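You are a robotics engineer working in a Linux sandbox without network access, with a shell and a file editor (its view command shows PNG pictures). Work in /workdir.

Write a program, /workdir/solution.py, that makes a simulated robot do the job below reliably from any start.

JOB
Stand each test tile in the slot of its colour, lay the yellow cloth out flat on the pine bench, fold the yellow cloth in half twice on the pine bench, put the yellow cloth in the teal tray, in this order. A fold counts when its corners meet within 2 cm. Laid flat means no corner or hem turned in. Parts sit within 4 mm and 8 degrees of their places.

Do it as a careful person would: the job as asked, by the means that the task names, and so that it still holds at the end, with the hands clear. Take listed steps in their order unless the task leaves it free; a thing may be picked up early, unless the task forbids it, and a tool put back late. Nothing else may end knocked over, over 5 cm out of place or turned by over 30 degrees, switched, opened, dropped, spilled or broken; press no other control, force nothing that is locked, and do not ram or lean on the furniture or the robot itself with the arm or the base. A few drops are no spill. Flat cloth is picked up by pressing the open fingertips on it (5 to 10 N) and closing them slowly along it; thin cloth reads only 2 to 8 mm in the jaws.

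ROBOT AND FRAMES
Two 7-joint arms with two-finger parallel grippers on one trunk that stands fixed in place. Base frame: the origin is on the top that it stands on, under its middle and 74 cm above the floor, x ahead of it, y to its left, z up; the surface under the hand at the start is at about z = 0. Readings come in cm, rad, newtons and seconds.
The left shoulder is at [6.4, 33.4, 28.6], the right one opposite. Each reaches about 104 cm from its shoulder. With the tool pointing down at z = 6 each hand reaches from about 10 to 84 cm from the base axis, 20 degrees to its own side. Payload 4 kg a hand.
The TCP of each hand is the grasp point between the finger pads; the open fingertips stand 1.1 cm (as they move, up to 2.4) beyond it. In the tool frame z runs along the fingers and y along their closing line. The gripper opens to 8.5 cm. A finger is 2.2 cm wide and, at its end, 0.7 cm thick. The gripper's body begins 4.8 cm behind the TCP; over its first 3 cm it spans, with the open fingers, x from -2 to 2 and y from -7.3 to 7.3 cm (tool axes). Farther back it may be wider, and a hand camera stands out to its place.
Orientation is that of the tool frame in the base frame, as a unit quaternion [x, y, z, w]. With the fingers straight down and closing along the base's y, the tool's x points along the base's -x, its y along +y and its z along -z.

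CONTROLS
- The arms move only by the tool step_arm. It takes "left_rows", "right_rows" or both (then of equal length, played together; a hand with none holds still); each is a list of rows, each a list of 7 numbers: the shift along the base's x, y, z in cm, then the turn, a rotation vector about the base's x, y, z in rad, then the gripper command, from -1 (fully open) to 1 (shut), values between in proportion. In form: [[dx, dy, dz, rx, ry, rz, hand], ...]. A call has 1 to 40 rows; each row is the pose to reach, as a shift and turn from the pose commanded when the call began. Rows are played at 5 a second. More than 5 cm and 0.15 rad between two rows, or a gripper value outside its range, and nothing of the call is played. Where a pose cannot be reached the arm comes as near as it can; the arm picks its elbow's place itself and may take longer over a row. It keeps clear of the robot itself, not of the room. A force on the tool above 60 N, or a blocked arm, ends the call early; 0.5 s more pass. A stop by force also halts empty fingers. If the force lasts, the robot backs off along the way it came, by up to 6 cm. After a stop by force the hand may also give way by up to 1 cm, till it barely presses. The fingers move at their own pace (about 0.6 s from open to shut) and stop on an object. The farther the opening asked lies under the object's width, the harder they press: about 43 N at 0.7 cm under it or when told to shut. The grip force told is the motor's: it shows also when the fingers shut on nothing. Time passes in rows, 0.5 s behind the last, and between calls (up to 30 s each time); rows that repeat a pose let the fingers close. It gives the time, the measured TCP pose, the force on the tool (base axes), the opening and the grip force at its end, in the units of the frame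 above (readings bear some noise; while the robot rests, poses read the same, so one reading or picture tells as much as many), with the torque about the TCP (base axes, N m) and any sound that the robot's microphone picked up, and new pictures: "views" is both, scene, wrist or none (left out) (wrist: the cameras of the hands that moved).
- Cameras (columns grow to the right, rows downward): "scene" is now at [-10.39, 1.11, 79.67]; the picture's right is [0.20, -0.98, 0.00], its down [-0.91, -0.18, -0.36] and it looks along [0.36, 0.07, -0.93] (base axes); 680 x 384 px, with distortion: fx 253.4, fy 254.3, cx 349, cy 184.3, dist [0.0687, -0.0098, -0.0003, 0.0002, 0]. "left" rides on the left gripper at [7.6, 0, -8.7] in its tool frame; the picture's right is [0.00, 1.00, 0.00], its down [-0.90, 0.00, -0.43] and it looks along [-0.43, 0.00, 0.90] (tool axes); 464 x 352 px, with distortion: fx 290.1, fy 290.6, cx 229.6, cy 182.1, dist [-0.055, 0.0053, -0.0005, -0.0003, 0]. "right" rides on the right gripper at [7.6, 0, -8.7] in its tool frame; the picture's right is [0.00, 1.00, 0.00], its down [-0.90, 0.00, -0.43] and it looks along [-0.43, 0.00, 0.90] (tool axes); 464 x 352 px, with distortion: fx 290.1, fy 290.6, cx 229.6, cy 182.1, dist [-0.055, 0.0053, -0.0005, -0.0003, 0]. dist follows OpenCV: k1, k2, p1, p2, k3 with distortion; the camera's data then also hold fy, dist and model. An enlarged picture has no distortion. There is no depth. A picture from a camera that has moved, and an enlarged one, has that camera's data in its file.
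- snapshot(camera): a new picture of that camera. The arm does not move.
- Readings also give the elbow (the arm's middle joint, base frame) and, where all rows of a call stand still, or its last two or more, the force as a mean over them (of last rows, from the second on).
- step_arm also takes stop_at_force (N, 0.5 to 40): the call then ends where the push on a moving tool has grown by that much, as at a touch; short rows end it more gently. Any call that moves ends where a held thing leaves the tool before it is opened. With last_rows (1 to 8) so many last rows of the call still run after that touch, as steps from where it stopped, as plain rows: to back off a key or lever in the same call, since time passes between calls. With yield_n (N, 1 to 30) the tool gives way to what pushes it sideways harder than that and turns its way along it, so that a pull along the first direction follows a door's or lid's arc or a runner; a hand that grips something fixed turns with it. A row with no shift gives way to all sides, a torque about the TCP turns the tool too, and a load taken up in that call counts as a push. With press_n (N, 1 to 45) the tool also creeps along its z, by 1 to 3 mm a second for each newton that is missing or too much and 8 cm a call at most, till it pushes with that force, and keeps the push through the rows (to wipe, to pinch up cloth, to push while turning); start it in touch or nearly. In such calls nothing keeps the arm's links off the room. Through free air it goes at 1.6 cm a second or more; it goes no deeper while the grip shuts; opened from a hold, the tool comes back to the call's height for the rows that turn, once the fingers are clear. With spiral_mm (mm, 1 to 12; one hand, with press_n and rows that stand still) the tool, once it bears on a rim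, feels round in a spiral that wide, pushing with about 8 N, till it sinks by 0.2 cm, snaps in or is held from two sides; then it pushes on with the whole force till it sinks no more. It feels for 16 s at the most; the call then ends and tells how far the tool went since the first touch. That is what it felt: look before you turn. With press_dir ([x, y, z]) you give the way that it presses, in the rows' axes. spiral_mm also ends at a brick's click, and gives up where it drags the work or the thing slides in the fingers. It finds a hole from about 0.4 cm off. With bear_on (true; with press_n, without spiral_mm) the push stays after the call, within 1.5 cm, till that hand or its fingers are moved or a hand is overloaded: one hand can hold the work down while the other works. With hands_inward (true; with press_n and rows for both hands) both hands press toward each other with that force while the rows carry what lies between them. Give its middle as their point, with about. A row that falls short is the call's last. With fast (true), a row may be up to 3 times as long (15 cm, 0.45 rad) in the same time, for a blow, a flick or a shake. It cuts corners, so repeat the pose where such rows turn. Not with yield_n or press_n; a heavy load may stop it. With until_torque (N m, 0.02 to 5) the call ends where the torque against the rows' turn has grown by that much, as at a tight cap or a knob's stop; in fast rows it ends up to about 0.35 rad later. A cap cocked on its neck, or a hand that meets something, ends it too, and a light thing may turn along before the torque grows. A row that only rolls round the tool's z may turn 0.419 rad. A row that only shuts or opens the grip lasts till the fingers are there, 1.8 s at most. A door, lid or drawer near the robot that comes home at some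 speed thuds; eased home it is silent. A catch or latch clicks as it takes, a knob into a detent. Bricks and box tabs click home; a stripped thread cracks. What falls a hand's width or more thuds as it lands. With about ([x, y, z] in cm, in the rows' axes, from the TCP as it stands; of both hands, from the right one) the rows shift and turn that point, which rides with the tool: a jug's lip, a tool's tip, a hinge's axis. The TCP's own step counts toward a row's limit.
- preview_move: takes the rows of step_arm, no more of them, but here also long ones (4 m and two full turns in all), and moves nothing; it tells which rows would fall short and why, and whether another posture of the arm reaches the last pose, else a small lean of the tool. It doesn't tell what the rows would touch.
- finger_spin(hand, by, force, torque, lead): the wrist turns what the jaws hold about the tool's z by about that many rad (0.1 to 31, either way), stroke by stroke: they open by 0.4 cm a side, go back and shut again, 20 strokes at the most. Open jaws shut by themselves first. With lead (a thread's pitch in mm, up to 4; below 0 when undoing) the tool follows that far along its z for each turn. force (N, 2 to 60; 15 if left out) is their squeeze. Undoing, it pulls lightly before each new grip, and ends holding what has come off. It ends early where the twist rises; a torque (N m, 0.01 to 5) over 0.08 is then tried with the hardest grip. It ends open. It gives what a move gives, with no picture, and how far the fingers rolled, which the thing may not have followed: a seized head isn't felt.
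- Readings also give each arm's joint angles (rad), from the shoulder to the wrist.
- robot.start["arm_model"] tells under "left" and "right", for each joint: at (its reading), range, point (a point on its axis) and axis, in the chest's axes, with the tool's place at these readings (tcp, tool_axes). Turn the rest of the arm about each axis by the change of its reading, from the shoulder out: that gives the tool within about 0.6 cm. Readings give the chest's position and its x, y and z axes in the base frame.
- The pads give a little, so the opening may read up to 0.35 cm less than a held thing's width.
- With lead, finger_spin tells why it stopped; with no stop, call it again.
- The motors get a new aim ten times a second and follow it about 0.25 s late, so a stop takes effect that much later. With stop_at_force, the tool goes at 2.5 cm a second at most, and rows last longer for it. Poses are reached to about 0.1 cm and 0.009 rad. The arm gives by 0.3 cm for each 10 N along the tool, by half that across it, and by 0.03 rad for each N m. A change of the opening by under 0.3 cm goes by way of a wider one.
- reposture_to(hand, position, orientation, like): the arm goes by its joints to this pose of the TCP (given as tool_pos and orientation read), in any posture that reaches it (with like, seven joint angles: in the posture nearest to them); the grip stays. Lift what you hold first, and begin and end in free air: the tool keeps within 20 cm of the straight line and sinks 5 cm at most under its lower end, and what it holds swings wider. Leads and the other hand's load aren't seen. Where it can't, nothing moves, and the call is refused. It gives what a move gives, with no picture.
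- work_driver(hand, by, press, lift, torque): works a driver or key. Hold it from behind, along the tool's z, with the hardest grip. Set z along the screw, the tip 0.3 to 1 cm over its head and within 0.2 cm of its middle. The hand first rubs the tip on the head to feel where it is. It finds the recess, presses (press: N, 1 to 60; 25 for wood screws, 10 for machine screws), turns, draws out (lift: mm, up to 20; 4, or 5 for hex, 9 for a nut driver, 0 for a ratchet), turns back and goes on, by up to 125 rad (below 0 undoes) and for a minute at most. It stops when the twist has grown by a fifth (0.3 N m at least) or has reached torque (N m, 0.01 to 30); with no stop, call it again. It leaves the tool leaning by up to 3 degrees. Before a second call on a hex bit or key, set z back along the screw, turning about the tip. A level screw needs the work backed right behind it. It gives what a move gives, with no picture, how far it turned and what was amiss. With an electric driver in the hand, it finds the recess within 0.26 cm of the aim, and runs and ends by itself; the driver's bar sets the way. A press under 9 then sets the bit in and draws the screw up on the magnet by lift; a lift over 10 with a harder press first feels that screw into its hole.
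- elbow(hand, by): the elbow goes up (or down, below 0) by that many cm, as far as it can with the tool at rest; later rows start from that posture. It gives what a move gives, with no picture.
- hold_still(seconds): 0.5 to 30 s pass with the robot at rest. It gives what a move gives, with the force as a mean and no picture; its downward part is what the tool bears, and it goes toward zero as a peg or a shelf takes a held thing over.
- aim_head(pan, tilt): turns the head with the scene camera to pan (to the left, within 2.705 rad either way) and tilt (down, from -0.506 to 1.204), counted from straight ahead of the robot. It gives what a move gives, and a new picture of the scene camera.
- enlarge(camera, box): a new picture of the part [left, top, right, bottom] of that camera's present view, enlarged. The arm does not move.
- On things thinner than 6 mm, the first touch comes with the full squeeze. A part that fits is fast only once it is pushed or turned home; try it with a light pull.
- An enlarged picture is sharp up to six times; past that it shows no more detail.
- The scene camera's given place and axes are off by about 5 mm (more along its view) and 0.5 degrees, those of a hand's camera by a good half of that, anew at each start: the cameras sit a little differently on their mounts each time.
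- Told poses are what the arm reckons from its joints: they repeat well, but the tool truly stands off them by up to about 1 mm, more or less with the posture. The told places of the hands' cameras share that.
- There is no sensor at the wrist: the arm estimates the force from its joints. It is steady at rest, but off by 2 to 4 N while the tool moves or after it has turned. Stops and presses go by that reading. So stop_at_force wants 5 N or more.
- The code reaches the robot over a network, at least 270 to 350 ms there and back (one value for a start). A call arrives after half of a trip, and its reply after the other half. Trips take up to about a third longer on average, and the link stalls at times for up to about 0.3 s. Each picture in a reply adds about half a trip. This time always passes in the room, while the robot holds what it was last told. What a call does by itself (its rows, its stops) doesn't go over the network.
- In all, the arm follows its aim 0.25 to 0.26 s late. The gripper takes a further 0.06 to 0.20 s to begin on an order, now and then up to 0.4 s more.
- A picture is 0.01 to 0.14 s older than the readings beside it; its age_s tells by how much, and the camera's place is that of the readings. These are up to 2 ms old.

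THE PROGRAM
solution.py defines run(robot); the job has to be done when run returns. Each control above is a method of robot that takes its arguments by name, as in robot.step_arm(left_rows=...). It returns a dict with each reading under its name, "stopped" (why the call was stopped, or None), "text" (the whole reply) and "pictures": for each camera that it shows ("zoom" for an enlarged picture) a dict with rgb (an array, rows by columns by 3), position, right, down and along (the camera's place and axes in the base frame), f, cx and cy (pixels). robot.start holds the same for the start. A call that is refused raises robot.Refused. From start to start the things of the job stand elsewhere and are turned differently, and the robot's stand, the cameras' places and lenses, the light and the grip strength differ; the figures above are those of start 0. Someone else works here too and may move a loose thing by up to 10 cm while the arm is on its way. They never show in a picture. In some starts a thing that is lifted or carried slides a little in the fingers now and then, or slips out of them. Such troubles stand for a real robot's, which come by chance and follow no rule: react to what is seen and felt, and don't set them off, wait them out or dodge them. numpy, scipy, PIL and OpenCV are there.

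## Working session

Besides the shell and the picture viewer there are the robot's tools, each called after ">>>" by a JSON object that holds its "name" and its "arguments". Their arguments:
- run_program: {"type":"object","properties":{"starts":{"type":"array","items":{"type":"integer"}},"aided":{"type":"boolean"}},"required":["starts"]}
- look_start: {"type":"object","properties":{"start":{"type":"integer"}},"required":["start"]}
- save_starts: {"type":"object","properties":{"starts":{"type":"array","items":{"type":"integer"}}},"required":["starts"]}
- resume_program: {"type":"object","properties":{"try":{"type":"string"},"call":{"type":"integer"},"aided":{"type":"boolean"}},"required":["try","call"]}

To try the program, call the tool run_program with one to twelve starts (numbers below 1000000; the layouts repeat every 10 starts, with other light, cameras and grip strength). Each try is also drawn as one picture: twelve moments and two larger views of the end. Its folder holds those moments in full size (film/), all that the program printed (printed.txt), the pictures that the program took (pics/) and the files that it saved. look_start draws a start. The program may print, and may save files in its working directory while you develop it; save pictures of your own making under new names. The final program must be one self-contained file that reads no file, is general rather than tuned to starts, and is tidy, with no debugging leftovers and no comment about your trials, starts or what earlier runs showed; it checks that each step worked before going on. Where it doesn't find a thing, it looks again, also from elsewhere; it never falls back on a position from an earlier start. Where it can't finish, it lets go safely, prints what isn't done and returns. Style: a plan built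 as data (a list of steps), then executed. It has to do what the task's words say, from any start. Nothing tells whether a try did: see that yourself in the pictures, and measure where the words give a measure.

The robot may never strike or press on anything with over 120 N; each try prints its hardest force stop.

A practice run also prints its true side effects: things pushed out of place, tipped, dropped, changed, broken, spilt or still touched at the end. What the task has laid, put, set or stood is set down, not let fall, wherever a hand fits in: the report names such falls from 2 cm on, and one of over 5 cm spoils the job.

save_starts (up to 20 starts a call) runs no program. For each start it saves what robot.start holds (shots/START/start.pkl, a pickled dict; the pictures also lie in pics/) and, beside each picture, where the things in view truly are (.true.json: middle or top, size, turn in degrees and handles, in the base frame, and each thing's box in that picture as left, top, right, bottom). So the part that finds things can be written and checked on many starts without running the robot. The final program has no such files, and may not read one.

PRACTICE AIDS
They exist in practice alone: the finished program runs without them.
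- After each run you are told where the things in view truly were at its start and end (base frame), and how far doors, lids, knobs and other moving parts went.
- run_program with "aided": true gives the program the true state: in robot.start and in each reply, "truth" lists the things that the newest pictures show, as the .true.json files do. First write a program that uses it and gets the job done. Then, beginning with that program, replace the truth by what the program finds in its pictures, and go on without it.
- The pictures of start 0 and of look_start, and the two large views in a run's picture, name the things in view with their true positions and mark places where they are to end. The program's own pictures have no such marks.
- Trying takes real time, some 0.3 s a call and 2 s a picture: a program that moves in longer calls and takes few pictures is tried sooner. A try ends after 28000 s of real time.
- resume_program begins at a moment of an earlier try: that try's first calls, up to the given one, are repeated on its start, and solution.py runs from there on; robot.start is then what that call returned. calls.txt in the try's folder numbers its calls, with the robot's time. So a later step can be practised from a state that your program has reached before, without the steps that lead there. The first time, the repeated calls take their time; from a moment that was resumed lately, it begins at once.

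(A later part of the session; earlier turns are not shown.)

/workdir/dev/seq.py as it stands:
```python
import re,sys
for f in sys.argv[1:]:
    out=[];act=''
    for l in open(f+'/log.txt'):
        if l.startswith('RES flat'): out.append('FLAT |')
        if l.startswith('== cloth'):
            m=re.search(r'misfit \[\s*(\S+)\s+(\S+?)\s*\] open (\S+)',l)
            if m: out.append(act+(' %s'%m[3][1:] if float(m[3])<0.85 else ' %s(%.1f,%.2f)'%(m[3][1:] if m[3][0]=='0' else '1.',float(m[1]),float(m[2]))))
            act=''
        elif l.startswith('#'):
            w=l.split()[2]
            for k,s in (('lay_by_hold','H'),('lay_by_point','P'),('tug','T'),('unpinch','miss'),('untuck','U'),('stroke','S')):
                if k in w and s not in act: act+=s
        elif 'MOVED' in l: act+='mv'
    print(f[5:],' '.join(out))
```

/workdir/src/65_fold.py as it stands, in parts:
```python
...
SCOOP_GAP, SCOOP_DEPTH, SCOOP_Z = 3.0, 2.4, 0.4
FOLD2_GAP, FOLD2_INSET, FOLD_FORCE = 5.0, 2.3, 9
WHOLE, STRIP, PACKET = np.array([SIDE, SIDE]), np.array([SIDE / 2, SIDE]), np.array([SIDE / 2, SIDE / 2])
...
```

```bash
cd /workdir; cat src/40_parts.py src/55_tiles.py; cat dev/x1.py dev/hooks.py dev/build.sh
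```

```text
# ---------------------------------------------------------------- the rest and the tiles

TILE_COLOURS = ('green', 'red', 'cream', 'blue')
TILE_WIDTH, TILE_THICKNESS = 6.0, 1.6
BOARD_Z, SLOT_FLOOR_Z, REST_Z = 0.9, 2.1, 3.7
NEAREST_X, BENCH_EDGE_X = 18.0, 57.5
MARKS_APART, SLOT_PITCH, REST_SIZE = 8.25, 4.6, np.array([19.6, 9.6])


def marks_in(picture):
    """The patches that have the size of a slot's colour mark, as (colour, pixel, place)."""
    marks, clear = [], unobstructed(picture)
    for colour in TILE_COLOURS:
        for pixels in blobs(picture, colour, 12):
            points = on_plane(picture, pixels, REST_Z).astype(np.float32)
            narrow, wide = sorted(cv2.minAreaRect(points)[1])
            blur = 2.5 * length(picture['position'] - np.r_[points[0], REST_Z]) / picture['f']
            if 1.0 - blur < narrow < 1.6 and 2.05 - blur < wide < 2.7 and clear[pixels[:, 1], pixels[:, 0]].all():
                marks.append((colour, project(picture, np.r_[points.mean(0), REST_Z]), points.mean(0)))
    return marks


class Rest:
    """The slotted rest: its middle, the heading of its row of slots and their colours in order."""

    def __init__(self, middle, angle, order):
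        self.middle, self.angle, self.order = np.asarray(middle, float), angle, order

    def slot(self, colour):
        return self.middle + toward(self.angle) * SLOT_PITCH * (self.order.index(colour) - 1.5)

    def mark(self, colour, side):
        return self.slot(colour) + across(toward(self.angle)) * side * MARKS_APART / 2

    def footprint(self, margin):
        axis = toward(self.angle)
        signs = np.array(list(itertools.product((1, -1), repeat=2)))
        return self.middle + (signs * (REST_SIZE / 2 + margin)) @ np.array([axis, across(axis)])

    def covers(self, spot, margin):
        axis = toward(self.angle)
        return (np.abs([(spot - self.middle) @ axis, (spot - self.middle) @ across(axis)]) < REST_SIZE / 2 + margin).all()

    def matches(self, marks, within):
        return [(colour, side, pixel, place) for colour, pixel, place in marks for side in (1, -1)
                if length(place - self.mark(colour, side)) < within]

    def fitted(self, matches):
        def errors(v):
            rest = Rest(v[:2], v[2], self.order)
            return np.concatenate([rest.mark(colour, side) - place for colour, side, _, place in matches])

        v = least_squares(errors, np.r_[self.middle, self.angle], loss='soft_l1', f_scale=0.05).x
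        return Rest(v[:2], v[2], self.order)


def rests_through(picture, marks, order):
    """The rests that pairs of marks allow: of one slot or, on the camera's side, of two slots."""
    for (colour, _, a), (other, _, b) in itertools.permutations(marks, 2):
        if colour == other and abs(length(b - a) - MARKS_APART) < 0.7:
            angle = heading(across(b - a))
            for colours in [order] if order else itertools.permutations(TILE_COLOURS):
                yield Rest((a + b) / 2 - toward(angle) * SLOT_PITCH * (colours.index(colour) - 1.5), angle, colours)
        elif order and abs(length(b - a) - SLOT_PITCH * (order.index(other) - order.index(colour))) < 0.7 and colour != other:
            row = unit(b - a)
            side = across(row) * np.sign(across(row) @ (picture['position'][:2] - a))
            yield Rest(a - side * MARKS_APART / 2 - row * SLOT_PITCH * (order.index(colour) - 1.5), heading(row), order)


def rest_in(picture, known=None):
    """The rest that most marks in the picture agree on, with those marks; None if too few do."""
    marks, order = marks_in(picture), known and known.order
    rests = [known] * (known is not None) + list(rests_through(picture, marks, order))
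    rest, matches = max(((rest, rest.matches(marks, 0.8)) for rest in rests), key=lambda found: len(found[1]), default=(None, []))
    enough = len(matches) >= 3 if known else len({match[0] for match in matches}) == 4
    return (rest.fitted(matches), matches) if enough else None


def camera_error(views, rest):
    """How the camera sits off its told place, from views (picture, matched marks) of one rest."""
    def errors(v):
        found = Rest(v[6:8], v[8], rest.order)
        misses = [project(corrected(picture, v[:6]), [np.r_[found.mark(colour, side), REST_Z] for colour, side, _, _ in matches])
                  - [match[2] for match in matches] for picture, matches in views]
        return np.r_[np.concatenate(misses).ravel() / 0.6, v[:3] / 0.25, v[3:6] / 0.004]

    fit = least_squares(errors, np.r_[np.zeros(6), rest.middle, rest.angle], loss='soft_l1', x_scale='jac')
    return fit.x[:6] if np.median(np.abs(fit.fun[:-6])) < 1.5 and length(fit.x[:3]) < 1.2 else None


class Tile:
    """A tile as a box: the middle and heading of its top face, that face's height and its depth."""

    def __init__(self, middle, angle, top):
        self.middle, self.angle, self.top = np.asarray(middle, float), angle, top
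        self.standing = top > TILE_WIDTH - 0.5
        self.depth, self.height = (TILE_THICKNESS, TILE_WIDTH) if self.standing else (TILE_WIDTH, TILE_THICKNESS)

    def points(self, shares, z):
        axis = toward(self.angle)
        xy = self.middle + (np.asarray(shares) * [TILE_WIDTH / 2, self.depth / 2]) @ np.array([axis, across(axis)])
        return np.c_[xy, np.full(len(xy), z)]

    def silhouette(self, picture):
        square = [(1, 1), (1, -1), (-1, -1), (-1, 1)]
        box = np.vstack([self.points(square, z) for z in (self.top, self.top - self.height)])
        pixels = project(picture, box)
        return pixels[cv2.convexHull(pixels.astype(np.float32), returnPoints=False)[:, 0]]


def fit_tile(picture, pixels, top, ground, marks, sides_show):
    """The box whose top face lies within a patch that lies within its silhouette, and the misfit."""
    mask = np.zeros(picture['rgb'].shape[:2], np.uint8)
    mask[pixels[:, 1], pixels[:, 0]] = 1
    edge = max(cv2.findContours(mask, cv2.RETR_EXTERNAL, cv2.CHAIN_APPROX_NONE)[0], key=len)[:, 0]
    cv2.drawContours(mask, [edge], 0, 1, -1)
    outside = cv2.distanceTransform(np.uint8((mask == 0) & unobstructed(picture)), cv2.DIST_L2, 5)
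    for mark in marks:
        clear = np.linalg.norm(on_plane(picture, edge, REST_Z) - mark, axis=1) > 1.6
        edge = edge[clear] if clear.sum() > 20 else edge
    edge = edge[np.linspace(0, len(edge) - 1, 60).astype(int)].astype(float)
    run = np.linspace(-1, 1, 9)
    rim = np.array([(a, b) for a in run for b in run if max(abs(a), abs(b)) == 1])

    def errors(v):
        tile = Tile(v[:2], v[2], top)
        face, hull = project(picture, tile.points(rim, top)), tile.silhouette(picture)
        sides = np.roll(hull, -1, 0) - hull
        normals = np.c_[sides[:, 1], -sides[:, 0]] / (np.linalg.norm(sides, axis=1)[:, None] + 1e-9)
        beyond = ((edge[:, None] - hull) * normals).sum(2).max(1) + 1
        foot = project(picture, tile.points(rim[::3], max(top - tile.height, ground)))
        bare = [map_coordinates(outside, points.T[::-1], order=1, mode='nearest') for points in (face, foot)]
        return np.r_[bare[0], 0.5 * sides_show * bare[1], np.maximum(beyond, 0)]

    points = on_plane(picture, pixels, top)
    guesses = [np.r_[spot, angle] for angle in np.arange(12) * PI / 12
               for spot in (points.mean(0), on_plane(picture, pixels.mean(0), top * 0.7))]
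    guesses.sort(key=lambda v: np.abs(errors(v)).sum())
    fits = [least_squares(errors, v, loss='soft_l1', x_scale=[1, 1, 0.3], max_nfev=25) for v in guesses[:3]]
    fit = min(fits, key=lambda fit: fit.cost)
    scale = length(picture['position'] - np.r_[fit.x[:2], top]) / picture['f']
    return Tile(fit.x[:2], fit.x[2], top), float(np.sqrt(np.mean(fit.fun ** 2)) * scale)


def tile_in(picture, colour, rest, near, within):
    """The tile of this colour that fits the picture best within a distance of a spot, or None."""
    marks, found = [rest.mark(colour, side) for side in (1, -1)], []
    for pixels in blobs(picture, colour, 60)[:8]:
        points = on_plane(picture, pixels, REST_Z + 1).astype(np.float32)
        spot = points.mean(0)
        if 4.5 < max(cv2.minAreaRect(points)[1]) < 17 and length(spot - near) < within and NEAREST_X < spot[0] < BENCH_EDGE_X + 2:
            if rest.covers(spot, 0):
                tops = [SLOT_FLOOR_Z + TILE_WIDTH, REST_Z + TILE_WIDTH, REST_Z + TILE_THICKNESS]
            else:
                tops = [BOARD_Z + TILE_WIDTH, TILE_WIDTH, BOARD_Z + TILE_THICKNESS, TILE_THICKNESS]
            for rank, top in enumerate(tops):
                tile, misfit = fit_tile(picture, pixels, top, REST_Z * rest.covers(spot, 0), marks, colour != 'cream')
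                found.append((misfit + (0.1 if rest.covers(spot, 0) else 0.025) * min(rank, 1), tile))
                if misfit < 0.05:
                    break
    misfit, tile = min(found, key=lambda fit: fit[0], default=(np.inf, None))
    return tile if misfit < 0.25 else None


# ---------------------------------------------------------------- placing the tiles

TILE_GRIP_DEPTH, TILE_GAP = 2.6, 3.4
TILE_HANG = TILE_WIDTH - TILE_GRIP_DEPTH


def find_rest(job):
    """Find the rest and, from views of it from three sides, how the right camera sits."""
    rig = job.rig
    for y in [hint[1] + 6 for hint in job.tile_hints[:1]] + [-70, -40, -90, -10]:
        views, spot = [], np.array([WORK_X, y])
        for yaw, height in ((0, 42), (PI, 36), (PI / 2, 29)):
            picture = rig.look(spot, height, [yaw], job.aside('left', spot[1] + 50))
            found = rest_in(picture, job.rest)
            if found:
                job.rest, spot = found[0], found[0].middle
                views.append((picture, found[1]))
        error = camera_error(views, job.rest) if len(views) > 1 else None
        if error is not None:
            rig.camera_error = error
            job.rest = (rest_in(corrected(views[-1][0], error), job.rest) or [job.rest])[0]
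            return
    raise Trouble('the rest with its slots is not to be seen')


def rest_unmoved(job, picture, least):
    return len(job.rest.matches(marks_in(picture), 0.35)) >= least


def tile_yaw(angle):
    """The yaw that closes the fingers across a tile of this heading."""
    return PI / 2 + wrap(angle - PI / 2, PI)


def survey_tile(job, colour):
    """Look at the rest and round it until the tile is seen."""
    for height, turn in ((38, 0), (50, 0), (44, PI / 2), (44, -PI / 2)):
        spot = job.rest.middle + (job.tiles_at - job.rest.middle) / 2 if job.tiles_at is not None else job.rest.middle
        picture = job.rig.look(spot, height + 6 * (job.tiles_at is None), [tile_yaw(job.rest.angle + PI / 2) + turn])
        found = rest_in(picture, job.rest)
        if not found:
            continue
        if len(found[1]) >= 6 or not rest_unmoved(job, picture, 3):
            job.rest = found[0]
        tile = tile_in(picture, colour, job.rest, job.rest.middle, 27)
        if tile:
            return tile
    raise Trouble(f'the {colour} tile is not to be seen')


def is_seated(rest, colour, tile):
    return (abs(tile.top - SLOT_FLOOR_Z - TILE_WIDTH) < 0.1 and length(tile.middle - rest.slot(colour)) < 0.5
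            and abs(wrap(tile.angle - rest.angle - PI / 2, PI)) < 0.14)


def holds_tile(rig):
    return abs(rig.gap('right') - TILE_THICKNESS) < 0.45


def pick_tile(job, colour, tile):
    """Look again from just above a standing tile and grip its top; give the grip, or None."""
    rig = job.rig
    above = pose(tile.middle, tile.top + 5, tile_yaw(tile.angle), gap=OPEN)
    if not rig.move({'right': above}, hold=2, views='wrist'):
        return None
    near = tile_in(rig.picture('right'), colour, job.rest, tile.middle, 6)
    if not near or not near.standing or length(near.middle - tile.middle) > 1.5:
        return None
    grip = pose(near.middle, near.top - TILE_GRIP_DEPTH, tile_yaw(near.angle), gap=TILE_GAP)
    rig.move({'right': [altered(grip, z=near.top + z) for z in (4.5, 4, 3, 2, 1)]})
    if rig.move({'right': grip}, step=0.9):
        rig.move({'right': altered(grip, gap=0)}, hold=1)
        if holds_tile(rig):
            return altered(grip, gap=0)
    job.let_go(['right'], TILE_GAP)
    return None


def lower_tile(rig, floor):
    """Lower the held tile until it bears; tell whether it came down to the floor."""
    rig.move({'right': altered(rig.aim['right'], z=floor + TILE_HANG - 0.2)}, step=0.5, stop_at_force=8)
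    return rig.measured('right')[2] < floor + TILE_HANG + 0.5


def seat_tile(job, colour, grip):
    """Carry the held tile over the others and lower it into its slot, or else put it back."""
    rig, rest = job.rig, job.rest
    over = SLOT_FLOOR_Z + TILE_WIDTH + 0.6 + TILE_HANG
    above = pose(rest.slot(colour), REST_Z + 0.7 + TILE_HANG, tile_yaw(rest.angle + PI / 2))
    rig.move({'right': [altered(grip, z=over), altered(grip, z=over + 0.1), altered(above, z=over + 0.1),
                        altered(above, z=over)]}, step=2.2, hold=1, views='wrist')
    if holds_tile(rig):
        if rest_unmoved(job, rig.picture('right'), 2):
            rig.move({'right': above}, step=1.5)
            if lower_tile(rig, SLOT_FLOOR_Z):
                return job.let_go(['right'], 2.6)
        rig.move({'right': [altered(rig.aim['right'], z=over), altered(grip, z=over), altered(grip, z=grip[2] + 1.2)]}, step=2.2)
        lower_tile(rig, grip[2] - TILE_HANG)
    job.let_go(['right'], TILE_GAP)


def place_tile(job, colour):
    for _ in range(6):
        tile = survey_tile(job, colour)
        if is_seated(job.rest, colour, tile):
            return
        if not tile.standing:
            raise Trouble(f'the {colour} tile lies flat')
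        if job.tiles_at is None:
            job.tiles_at = tile.middle
        grip = pick_tile(job, colour, tile)
        if grip is not None:
            seat_tile(job, colour, grip)
    raise Trouble(f'the {colour} tile does not go into its slot')


def spread_text():
    if true_corners() is None: return ''
    c = true_corners(); d = cdist(c, c).max()
    return 'spread %.1f %s' % (d, np.c_[c[:, :2] - c[:, :2].mean(0), c[:, 2]].round(1).tolist())
_ROLE = {}
def roles(name, way):
    c = true_corners(); F = np.c_[way, across(way)]
    try:
        if name == 'fold1':
            i, o = np.flatnonzero(_ROLE['inner']), np.flatnonzero(~_ROLE['inner']); i = i[np.argsort(c[i, :2] @ across(way))]
            return 'top-bottom R,L %s' % [((c[o[np.linalg.norm(c[o] - c[k], axis=1).argmin()], :2] - c[k, :2]) @ F).round(1).tolist() for k in i]
        o = [int(np.flatnonzero((_ROLE['bottom'] == b) & (_ROLE['inner'] == i))[0]) for b, i in ((1, 0), (1, 1), (0, 1), (0, 0))]
        return 'spread %.1f BO BI TI TO %s' % (cdist(c, c).max(), np.c_[(c[o, :2] - c[:, :2].mean(0)) @ F, c[o, 2]].round(1).tolist())
    except Exception: return spread_text()
def _crease(f, key):
    def g(job, cloth):
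        r = f(job, cloth); _ROLE[key] = (true_corners()[:, :2] - cloth.middle) @ r[1] > 0; return r
    return g
def _step(f, name):
    def g(job, *a):
        try: f(job, *a)
        except Exception as e:
            log('RES', name, 'FAILED', repr(e)); _ROLE['failed'] = True
            if not isinstance(e, Trouble): log(_tb.format_exc()); raise Trouble('crash')
            raise
        finally:
            t = job.rig.state['t']
            if name == 'flat': log('RES flat', job.k, t, cloth_text())
            if name == 'fold1': log('RES fold1', t, roles(name, FOLD1_WAY), cloth_text()[:40])
            if name == 'fold2': log('RES fold2', t, roles(name, AHEAD))
            if name == 'stow': log('RES stow', t, roles(name, AHEAD), 'corners off tray middle', (true_corners()[:, :2].mean(0) - _TRUTH['teal tray']['centre'][:2]).round(1))
    return g
_f2 = Job.find
def _capped(self, *a):
    if self.rig.state['t'] > CAP: raise Trouble('time cap')
    return _f2(self, *a)
Job.find = _capped
_run = run
def run(robot):
    global FOLD2_GAP, LAY_LEAN
    n = int(robot.start['pictures']['scene']['rgb'].sum())
    FOLD2_GAP = (5.0, 4.4)[n % 2]; log('VARIANT', FOLD2_GAP)
    names = {SPREAD: 'flat', 'fold the cloth in half': 'fold1', 'fold the cloth in half again': 'fold2', 'put the cloth in the tray': 'stow'}
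    for i, (name, f, a, back) in enumerate(PLAN):
        if f is fold: a = (_crease(a[0], 'inner' if a[0] is first_crease else 'bottom'), *a[1:])
        PLAN[i] = (name, _step(f, names.get(name, name)), a, back)
    if TILE_EVERY > 1: PLAN[:] = [s for s in PLAN if 'slot' not in s[0]]
    _run(robot)
CAP, TILE_EVERY = 560, 1000
# ---- dev hooks
import json as _json, traceback as _tb, time as _time
_LOG = open('log.txt', 'w')
def log(*a):
    print(*a, file=_LOG, flush=True)
_TRUTH = {}
def true_corners():
    t = _TRUTH.get('yellow cloth'); return np.array(t['own_corners']) if t else None
def cloth_text():
    t = _TRUTH.get('yellow cloth')
    if not t: return ''
    c = np.array(t['own_corners']); d = lambda i, j: np.linalg.norm(c[i] - c[j])
    return 'open %.2f sides %s diag %.1f %.1f z %s' % (t['lies_open'], [round(float(d(i, (i + 1) % 4)), 1) for i in range(4)], d(0, 2), d(1, 3), c[:, 2].tolist())
_call = Rig.call
def _logged(self, control, **k):
    try: r = _call(self, control, **k)
    except self.robot.Refused as e: log('REFUSED', control, str(e)[:200]); raise
    self.n = getattr(self, 'n', 0) + 1
    if control == 'preview_move':
        log('   > preview', self.n, r['text'][:330].replace('\n', ' | ')); return r
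    for t in r.get('truth') or []:
        old = _TRUTH.get(t['name']); _TRUTH[t['name']] = t
        if old and 'centre' in t and t['name'] != 'yellow cloth' and (length(np.subtract(t['centre'], old['centre'])) > 0.15 or t.get('tilt') != old.get('tilt')):
            log('      moved', t['name'], old['centre'], '->', t['centre'], t.get('yaw'), t.get('tilt'))
    who = [f.name for f in _tb.extract_stack() if f.name not in ('_logged', 'press', 'play', 'move', 'travel', 'wrapper', '<module>', '<lambda>')][-2:]
    c = true_corners()
    log('#%d %.1f' % (self.n, self.state['t']), '/'.join(who), *['%s%s g%.2f F%.0f' % (h[0], (self.measured(h)[:6].round(2)).tolist(), self.gap(h), self.state[h + '_wrist_force'][2]) for h in HANDS if h + '_rows' in k],
        c.tolist() if c is not None and who[-1] in ('pinch', 'unpinch', 'carry', 'release', 'stow', 'look', 'tug', 'draw_into_tray', 'scoop', 'untuck') else '', 'STOP ' + r['stopped'][:200] if r.get('stopped') else '')
    for h in HANDS:
        q, e = self.state[h + '_joint angles'], np.array(self.state[h + '_elbow'])
        off = length(e - arm_points(h, self.aim[h])[0][9])
        if control == 'reposture_to' and h == k['hand']: log('      REPO', np.round(q, 1).tolist(), e.round().tolist(), np.round(k['like'], 1).tolist(), self.measured(h).round(1).tolist())
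        if h + '_rows' in k and (abs(q[0]) > 2.3 or abs(q[2]) > 2.3 or abs(q[4]) > 2.3 or e[0] < 0 or r.get('stopped')): log('      POST', h, np.round(q, 1).tolist(), e.round().tolist())
    if 'short' in (r.get('text') or '') or 'spiral_mm' in k: log('      TEXT', [l for l in r['text'].split('\n') if 'short' in l], [np.round(self.state[h + '_elbow']).tolist() for h in HANDS])
    return r
Rig.call = _logged
_find = Job.find
def _found(self, thing, yaws=None):
    p = _find(self, thing, yaws); r = p.rectangle()
    if thing == 'cloth':
        self.k = getattr(self, 'k', 0) + 1
        cv2.imwrite('c%02d.png' % self.k, draw_patch(p.picture, p, true=true_corners(), half=22))
        log('== cloth', self.k, 't', self.rig.state['t'], r[0].round(1), r[2].round(1), 'misfit', np.round([Quadrangle(p).bluntness, Quadrangle(p).waviness], 2), cloth_text())
    else: log('== tray', r[0].round(2), round(np.degrees(heading(r[1])), 1), r[2].round(1), _TRUTH.get('teal tray', {}).get('centre'), _TRUTH.get('teal tray', {}).get('yaw'))
    return p
Job.find = _found
def _spy(name, show):
    f = globals()[name]
    def wrapper(*a, **k):
        t0 = _time.process_time(); r = f(*a, **k); log('   >', name, show(r, *a), '(%.1fs)' % (_time.process_time() - t0)); return r
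    globals()[name] = wrapper
_spy('tile_in', lambda t, p, c, *a: (c, t and (t.middle.round(2).tolist(), round(float(np.degrees(t.angle % PI)), 1), t.top), [_TRUTH.get(c + ' test tile', {}).get(k) for k in ('centre', 'yaw', 'tilt')]))
_spy('rest_in', lambda r, *a: (r and (r[0].middle.round(2).tolist(), round(float(np.degrees(r[0].angle)), 1), len(r[1])), [_TRUTH.get('curing rest', {}).get(k) for k in ('centre', 'yaw')]))
_spy('camera_error', lambda r, *a: r if r is None else r.round(4).tolist())
_spy('rest_unmoved', lambda r, *a: r)
_un = Patch.unmoved
def _unm(self, p, slack):
    r = _un(self, p, slack)
    if not r: log('   > MOVED?', self.colour)
    return r
Patch.unmoved = _unm
#!/bin/bash
# dev/build.sh extra...   (no args: the final program)
cd /workdir
if [ $# = 0 ]; then cat src/*.py > solution.py; else cat src/*.py dev/ids_gen.py dev/draw.py dev/hooks.py "$@" > solution.py; fi
python3 -m py_compile solution.py && python3 -m pyflakes solution.py 2>/dev/null | head
```

```bash
cd /workdir; python3 dev/seq.py runs/038_start* 2>&1 | cut -c1-600
```

```text
038_start24  .28 P .36  .36 miss .36 H .39 H .36 H .34 P .46 H .36 H .49 H .37 H .48 H .52 H .48 H .37 miss .39 H .78 FLAT | FLAT |
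038_start25  .28 miss .30 P .40 P .34  .34 P .46 H .78 T .94(0.9,0.32) T .98(0.6,0.14) FLAT |  .98(0.5,0.17)  .52  .52 miss .51 miss .51 miss .50 miss .49 miss .49 miss .49 H .82 T .98(0.7,0.13) FLAT |  .98(0.7,0.13)  .52  .52
038_start26  .28 P .29  .29 P .42 H .69 H .66 H .70 H .60 H .70 H .84 T .92(1.5,0.38) T .97(1.7,0.10) U .94(2.4,0.35) U .93(2.3,0.21) T .96(1.7,0.12) U .97(2.3,0.09) U .94(3.0,0.45) T .93(3.2,0.30) U .87(2.1,0.24) H .95(3.3,0.29) T .98(2.6,0.22) FLAT | FLAT |
038_start27  .28 P .30  .30 H .70 H .76 T .91(1.2,0.36) T .98(0.9,0.24) FLAT |  .98(0.9,0.23)  .51  .51  .28  .28 P .28 H .46 H .53  .53 H .49 H .42 H .40 miss .39 miss .42 H .63 FLAT | FLAT |
038_start28  .28 P .44  .44 H .64 H .85(1.4,0.55) T .92(0.9,0.20) T .97(0.8,0.13) U .95(1.7,0.29) U .98(0.8,0.19) T 1.(0.4,0.12) FLAT |  1.(0.3,0.10)  .52  .52  .27  .27  .27  .25
038_start29  .28 P .47  .47 H .58 H .62 miss .61 H .83 T .84 T .96(3.0,0.50) U .96(3.1,0.52) T .92(3.0,0.53) T .99(0.9,0.09) FLAT |  .99(0.7,0.12)  .51  .51 miss .51 miss .49  .26  .26  .26  .27
038_start30  .28 P .31  .31 miss .31 P .30 P .56 H .44 H .62 H .74 H .86(2.3,0.48) T .97(1.6,0.57) T .95(0.3,0.23) U .98(0.9,0.15) U .95(1.1,0.31) T 1.(0.3,0.07) FLAT |  1.(0.5,0.10)  .53  .53 miss .52 miss .51
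038_start31  .28 P .34  .34 H .66 H .86(1.4,0.36) T .94(1.1,0.47) T .94(0.8,0.50) U .93(0.9,0.49) T .99(0.7,0.18) FLAT |  .99(0.8,0.19)  .52  .52  .29  .29  .29  .26
038_start32  .28 P .42  .42 H .86(0.6,0.52) T .98(0.6,0.09) FLAT |  .98(0.7,0.12)  .52  .52  .28  .28  .28  .27
038_start33  .28 P .28  .28 H .38 P .40 miss .41 H .44 P .41 H .64 H .79 T .91(3.1,0.37) T .92(2.8,0.23) U .91(2.8,0.21) U .87(2.9,0.40) T .90(2.5,0.21) U .87(2.6,0.20) T .97(2.5,0.16) T .99(2.6,0.10) U .96(0.7,0.21) FLAT |  .96(0.7,0.20)  .52  .52
038_start34  .28 P .37 P .40  .40 H .73 H .71 H .73 H .66 H .75 T .85(2.1,0.22) T .81 H .80 T .92(2.9,0.50) T .92(1.4,0.23) U .92(1.7,0.27) T .95(2.3,0.38) T .94(1.1,0.22) U .94(1.6,0.29) T .98(1.4,0.09) T 1.(1.2,0.09) T 1.(1.3,0.10) FLAT | FLAT |
038_start35  .28 P .34  .34 H .50 H .81 T .88(1.7,0.45) T .91(2.7,0.34) U .86(1.6,0.46) T .95(2.4,0.36) T .93(2.2,0.39) T .95(0.9,0.25) FLAT |  .95(0.9,0.22)  .51  .51 miss .50  .28  .28  .28  .28  .28  .28  .28  .28 P .39 FLAT | FLAT |
```

```bash
cd /workdir; sed -i 's/FOLD2_GAP, FOLD2_INSET, FOLD_FORCE = 5.0/FOLD2_GAP, FOLD2_INSET, FOLD_FORCE = 4.4/' src/65_fold.py; cat dev/mont.py; python3 dev/mont.py tmp/m.png 6 300 runs/038_start24/c*.png; cat dev/rounds.py | head -40
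```

```text
import sys, cv2, numpy as np
# usage: mont.py out cols height files...
out, cols, H = sys.argv[1], int(sys.argv[2]), int(sys.argv[3])
ims = []
for f in sys.argv[4:]:
    im = cv2.imread(f)
    if im is None: print('missing', f); continue
    im = cv2.resize(im, (int(im.shape[1] * H / im.shape[0]), H), interpolation=cv2.INTER_CUBIC if H > im.shape[0] else cv2.INTER_AREA)
    p = f.split('/'); lab = (p[1][:14] + ' ' if len(p) > 2 else '') + p[-1][:-4]
    cv2.putText(im, lab, (3, 13), 0, 0.45, (0, 0, 0), 3); cv2.putText(im, lab, (3, 13), 0, 0.45, (255, 255, 255), 1)
    ims.append(im)
rows = [np.hstack(ims[i:i + cols]) for i in range(0, len(ims), cols)]
W = max(r.shape[1] for r in rows)
cv2.imwrite(out, np.vstack([np.pad(r, ((0, 0), (0, W - r.shape[1]), (0, 0))) for r in rows]))
import re,sys,numpy as np
for f in sys.argv[1:]:
  print('##',f,[l.strip() for l in open(f+'/log.txt') if l.startswith('variant')])
  out=[];corners=None;seen=False
  for l in open(f+'/log.txt'):
    m=re.search(r'(\[\[.*\]\])',l)
    if l.startswith('== cloth'):
        m=re.search(r'cloth (\d+) t (\S+).*misfit (\[.*?\])(?: open (\S+))?',l)
        if out: print(' ',' '.join(out),'=> c%s %s %s'%(m.group(1),m.group(4),m.group(3)))
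        out=[];seen=False
    elif '> hold' in l:
        h=re.search(r"'way', (\S+), 'taut', (\w+), 'span (\d+) turn (\S+)'.*?\((\d\.\d)\).*?\((\d\.\d)\)",l)
        out.append('H(w%s %s s%s t%s a%s/%s)'%(h.group(1),h.group(2)[0],h.group(3),h.group(4),h.group(5),h.group(6)) if h else 'H-')
    elif '> preview' in l and 'short' in l: out.append('x')
    elif 'MOVED' in l: out.append('MOVED')
    elif l.startswith('#'):
        w=l.split()[2].split('/')[-1]
        hs=re.findall(r'([lr])\[(.*?)\] g(\S+) F(\S+)',l)
        if w=='look' and m: corners=np.array(eval(m.group(1)))
        if w=='tug' and 'tug' not in out: out.append('tug')
        if w=='pinch' and not seen:
            seen=True
            for h,p,g,F in hs:
                p=np.array(eval(p)); d=np.linalg.norm(corners[:,:2]-p[:2],axis=1) if corners is not None else np.zeros(4); o=np.argsort(d)
                out.append('%s@'%h+'/'.join('c%d:%.0f'%(i,d[i]) for i in o[:2] if d[i]<6 or i==o[0]))
        elif w in('pinch','carry'):
            s=','.join(g[1:] if g[0]=='0' else g for h,p,g,F in hs)
            if len(hs)==2 and w=='carry' and 'STOP' in l and 'force' in l: s+='~%.0f'%np.linalg.norm(np.subtract(eval(hs[0][1])[:2],eval(hs[1][1])[:2]))
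            elif 'STOP' in l: s+='!'+('lost' if 'left the tool' in l else 'F' if 'force' in l else 'blk')
            if w=='pinch' and out and out[-1].startswith('p'): out.pop()
            if not(out and out[-1]==w[0]+s): out.append(w[0]+s)
        elif 'STOP' in l and w!='lower_tile': out.append('STOP:'+w)
```

View /workdir/tmp/m.png

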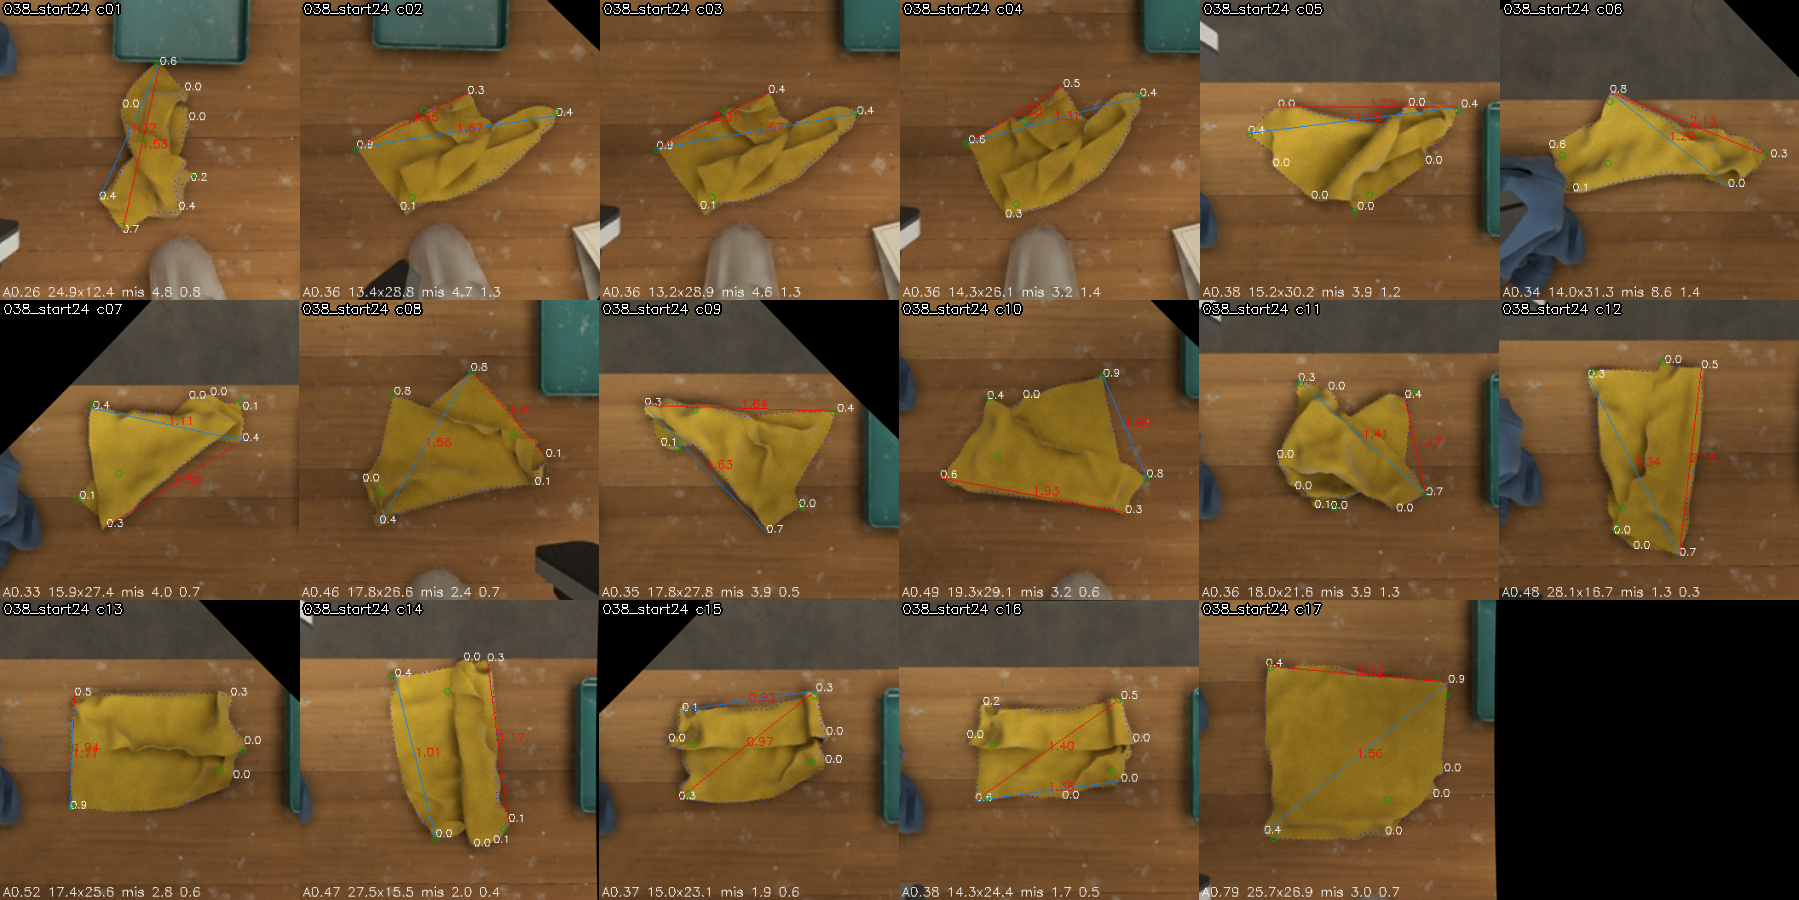

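```bash
cd /workdir; python3 dev/rounds.py runs/038_start24 runs/038_start26 runs/038_start27 runs/038_start33 runs/038_start34 | cut -c1-200
```

```text
## runs/038_start24 []
  r@c1:4 p.15 c.15 => c2 0.36 [4.73 1.33]
  l@c3:3 r@c0:6 p.20,.09 => c4 0.36 [3.22 1.38]
  l@c3:4/c0:6 r@c1:4 p.24,.32 c.24,.32 c.24,.32~26 c.24,.32 => c5 0.39 [3.88 1.18]
  l@c3:6 r@c1:4 p.20,.95 c.20,.95 c.20,1.00~25 c.20,1.00 => c6 0.36 [8.6  1.37]
  l@c2:2 r@c1:5 p.27,.20 c.27,.20 c.27,.20~18 c.27,.20 => c7 0.34 [3.97 0.67]
  r@c0:5/c3:5 p.27 c.24 => c8 0.46 [2.44 0.66]
  l@c1:1 r@c2:3 p.24,.20 c.24,.20 c.24,.20~26 c.24,.15 => c9 0.36 [3.93 0.47]
  l@c1:4/c0:4 r@c3:5 p.24,.24 c.24,.24 c.27,.20~20 c.24,.20 => c10 0.49 [3.19 0.65]
  l@c0:3/c1:5 r@c2:3 p.20,.20 c.20,.20 => c11 0.37 [3.91 1.25]
  l@c2:5 r@c3:3 p1.16,.20 c1.24,.20 => c12 0.48 [1.34 0.32]
  l@c3:5 r@c1:8 p1.21,.32 c.24,.32 => c13 0.52 [2.78 0.63]
  l@c2:3 r@c3:7 p.20,.20 c.20,.20 => c14 0.48 [1.98 0.39]
  x l@c3:5 r@c0:3 p.20,.44 c.20,.41 => c15 0.37 [1.95 0.64]
  r@c2:2 p.09 => c16 0.39 [1.68 0.55]
  l@c2:3/c3:5 r@c1:1 p.15,.15 c.15,.15 c.15,.15~20 c.15,.15 => c17 0.78 [2.98 0.66]
## runs/038_start26 []
  r@c1:5 p.16 c.16 c.20 => c2 0.29 [4.47 0.51]
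  r@c3:3/c0:3 p.24 c.24 => c4 0.42 [3.12 0.48]
  l@c1:3 r@c2:6 p.20,.20 c.20,.20 => c5 0.69 [1.78 0.41]
  l@c2:6 r@c3:4 p.20,.16 c.20,.16 => c6 0.66 [3.09 0.43]
  l@c0:4 r@c3:4 p.20,.24 c.20,.24 => c7 0.70 [2.15 0.23]
  l@c3:3 r@c2:6 p.24,.24 c.24,.24 => c8 0.60 [1.58 0.33]
  l@c0:3 r@c1:1/c2:6 p.20,.16 c.20,.07 => c9 0.70 [2.29 0.9 ]
  l@c3:3 r@c2:3 p.20,.20 c.20,.20 => c10 0.84 [1.51 0.51]
  tug => c11 0.92 [1.5  0.38]
  tug => c12 0.97 [1.68 0.1 ]
  tug => c15 0.96 [1.68 0.12]
  STOP:untuck => c16 0.97 [2.34 0.09]
  tug => c18 0.93 [3.17 0.3 ]
  l@c0:4 r@c3:3 p.20,.20 c.20,.20 => c20 0.95 [3.27 0.29]
  tug => c21 0.98 [2.62 0.22]
## runs/038_start27 []
  r@c1:4 p.19 c.19 => c2 0.30 [8.63 1.67]
  x l@c3:4/c0:6 r@c1:4 p.27,.19 c.27,.19 c.32,.24~22 c.32,.24 => c4 0.70 [2.8  1.03]
  l@c0:3 r@c1:6 p.19,.19 c.19,.19 c.19,.19~15 c.19,.19 => c5 0.76 [2.21 0.77]
  tug => c6 0.91 [1.16 0.36]
  tug => c7 0.98 [0.91 0.24]
  l@c3:13 r@c2:14 p.19,.19 c.19,.19 => c9 0.51 [1.02 0.15]
  l@c1:18 r@c1:13 p.19,.35 c.19,.35 => c11 0.28 [1.9  0.11]
  x r@c1:16 p.16 c.16 => c13 0.28 [4.27 0.82]
  l@c2:6/c1:6 r@c0:10 p.19,.24 c.19,.24 c.19,.24~15 c.19,.24 => c14 0.46 [2.89 0.67]
  l@c2:3 r@c0:1/c3:4 p.16,.24 c.16,.24 c.16,.24~20 c.16,.24 => c15 0.53 [3.25 0.8 ]
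  STOP:hover => c16 0.53 [3.2  0.77]
  l@c2:3 r@c0:1/c3:4 p.19,.27 c.19,.27 => c17 0.49 [3.82 1.04]
  l@c2:4 r@c1:8 p.16,.35 c.16,.32 c.19,.35~20 c.19,.35 => c18 0.42 [2.1  0.46]
  l@c1:3 r@c0:9 p.24,.35 c.24,.32 c.24,.19~24 c.24,.19 => c19 0.40 [2.04 0.83]
  r@c2:3 p.00 => c20 0.39 [1.93 0.77]
  l@c1:3 r@c2:3 p.24,.00 => c21 0.42 [4.3  0.74]
  l@c1:3 r@c0:9 p.19,.16 c.19,.16 c.19,.16~26 c.19,.16 => c22 0.63 [1.29 0.31]
## runs/038_start33 []
  r@c1:5 p.19 c.19 => c2 0.28 [2.85 0.79]
  l@c3:4 r@c1:5 p.19,.32 c.19,.32 c.19,.32~24 c.19,.32 => c4 0.38 [1.2  1.43]
  r@c0:2/c2:3 p.19 c.19 => c5 0.40 [4.56 2.18]
  r@c0:3 p.06 => c6 0.41 [5.1  1.81]
  l@c0:4 r@c2:4 p.26,.26 c.26,.26 c.16,.29~27 c.16,.29 => c7 0.44 [3.29 0.75]
  r@c1:3/c3:4 p.16 c.16 => c8 0.41 [3.19 0.81]
  l@c1:5 r@c3:2 p.19,.19 c.19,.19 c.19,.19~25 c.19,.19 => c9 0.64 [8.52 1.22]
  l@c1:4 r@c0:4 p.19,.19 c.19,.19 => c10 0.79 [4.42 0.42]
  tug => c11 0.91 [3.15 0.37]
  tug => c12 0.92 [2.82 0.23]
  tug => c15 0.90 [2.54 0.21]
  tug => c17 0.97 [2.5  0.16]
  tug => c18 0.99 [2.56 0.1 ]
  l@c1:13 r@c3:13 p.19,.26 c.19,.26 => c21 0.52 [0.52 0.14]
## runs/038_start34 []
  r@c1:5 p.16 c.16 => c2 0.37 [2.82 0.56]
  r@c3:6 p.16 c.16 => c3 0.40 [4.84 0.68]
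  l@c0:4 r@c3:4 p.16,1.25 c.16,1.12 c.16,1.17 => c5 0.73 [1.08 0.66]
  l@c1:3 r@c2:3 p.21,.16 c.21,.16 => c6 0.71 [1.05 0.62]
  l@c0:4 r@c3:9 p.21,.21 c.21,.21 => c7 0.73 [1.75 0.25]
  l@c3:1 r@c2:3 p.21,.21 c.21,.21 => c8 0.66 [2.71 0.64]
  l@c0:2 r@c1:3 p.21,.21 c.21,.21 c.21,.21~19 c.21,.21 => c9 0.75 [1.13 0.26]
  tug => c10 0.85 [2.14 0.22]
  tug => c11 0.81 [0.62 0.24]
  l@c0:3 r@c1:3 p.21,.21 c.21,.21 => c12 0.80 [5.04 0.38]
  tug => c13 0.92 [2.93 0.5 ]
  tug => c14 0.92 [1.45 0.23]
  tug => c16 0.95 [2.29 0.38]
  tug => c17 0.94 [1.14 0.22]
  tug => c19 0.98 [1.35 0.09]
  tug => c20 1.00 [1.25 0.09]
  tug => c21 1.00 [1.26 0.1 ]
```

```bash
cd /workdir; python3 dev/mont.py tmp/m.png 6 300 runs/038_start26/c*.png; python3 dev/mont.py tmp/m2.png 6 300 runs/038_start34/c*.png
```

```text
(no output)
```

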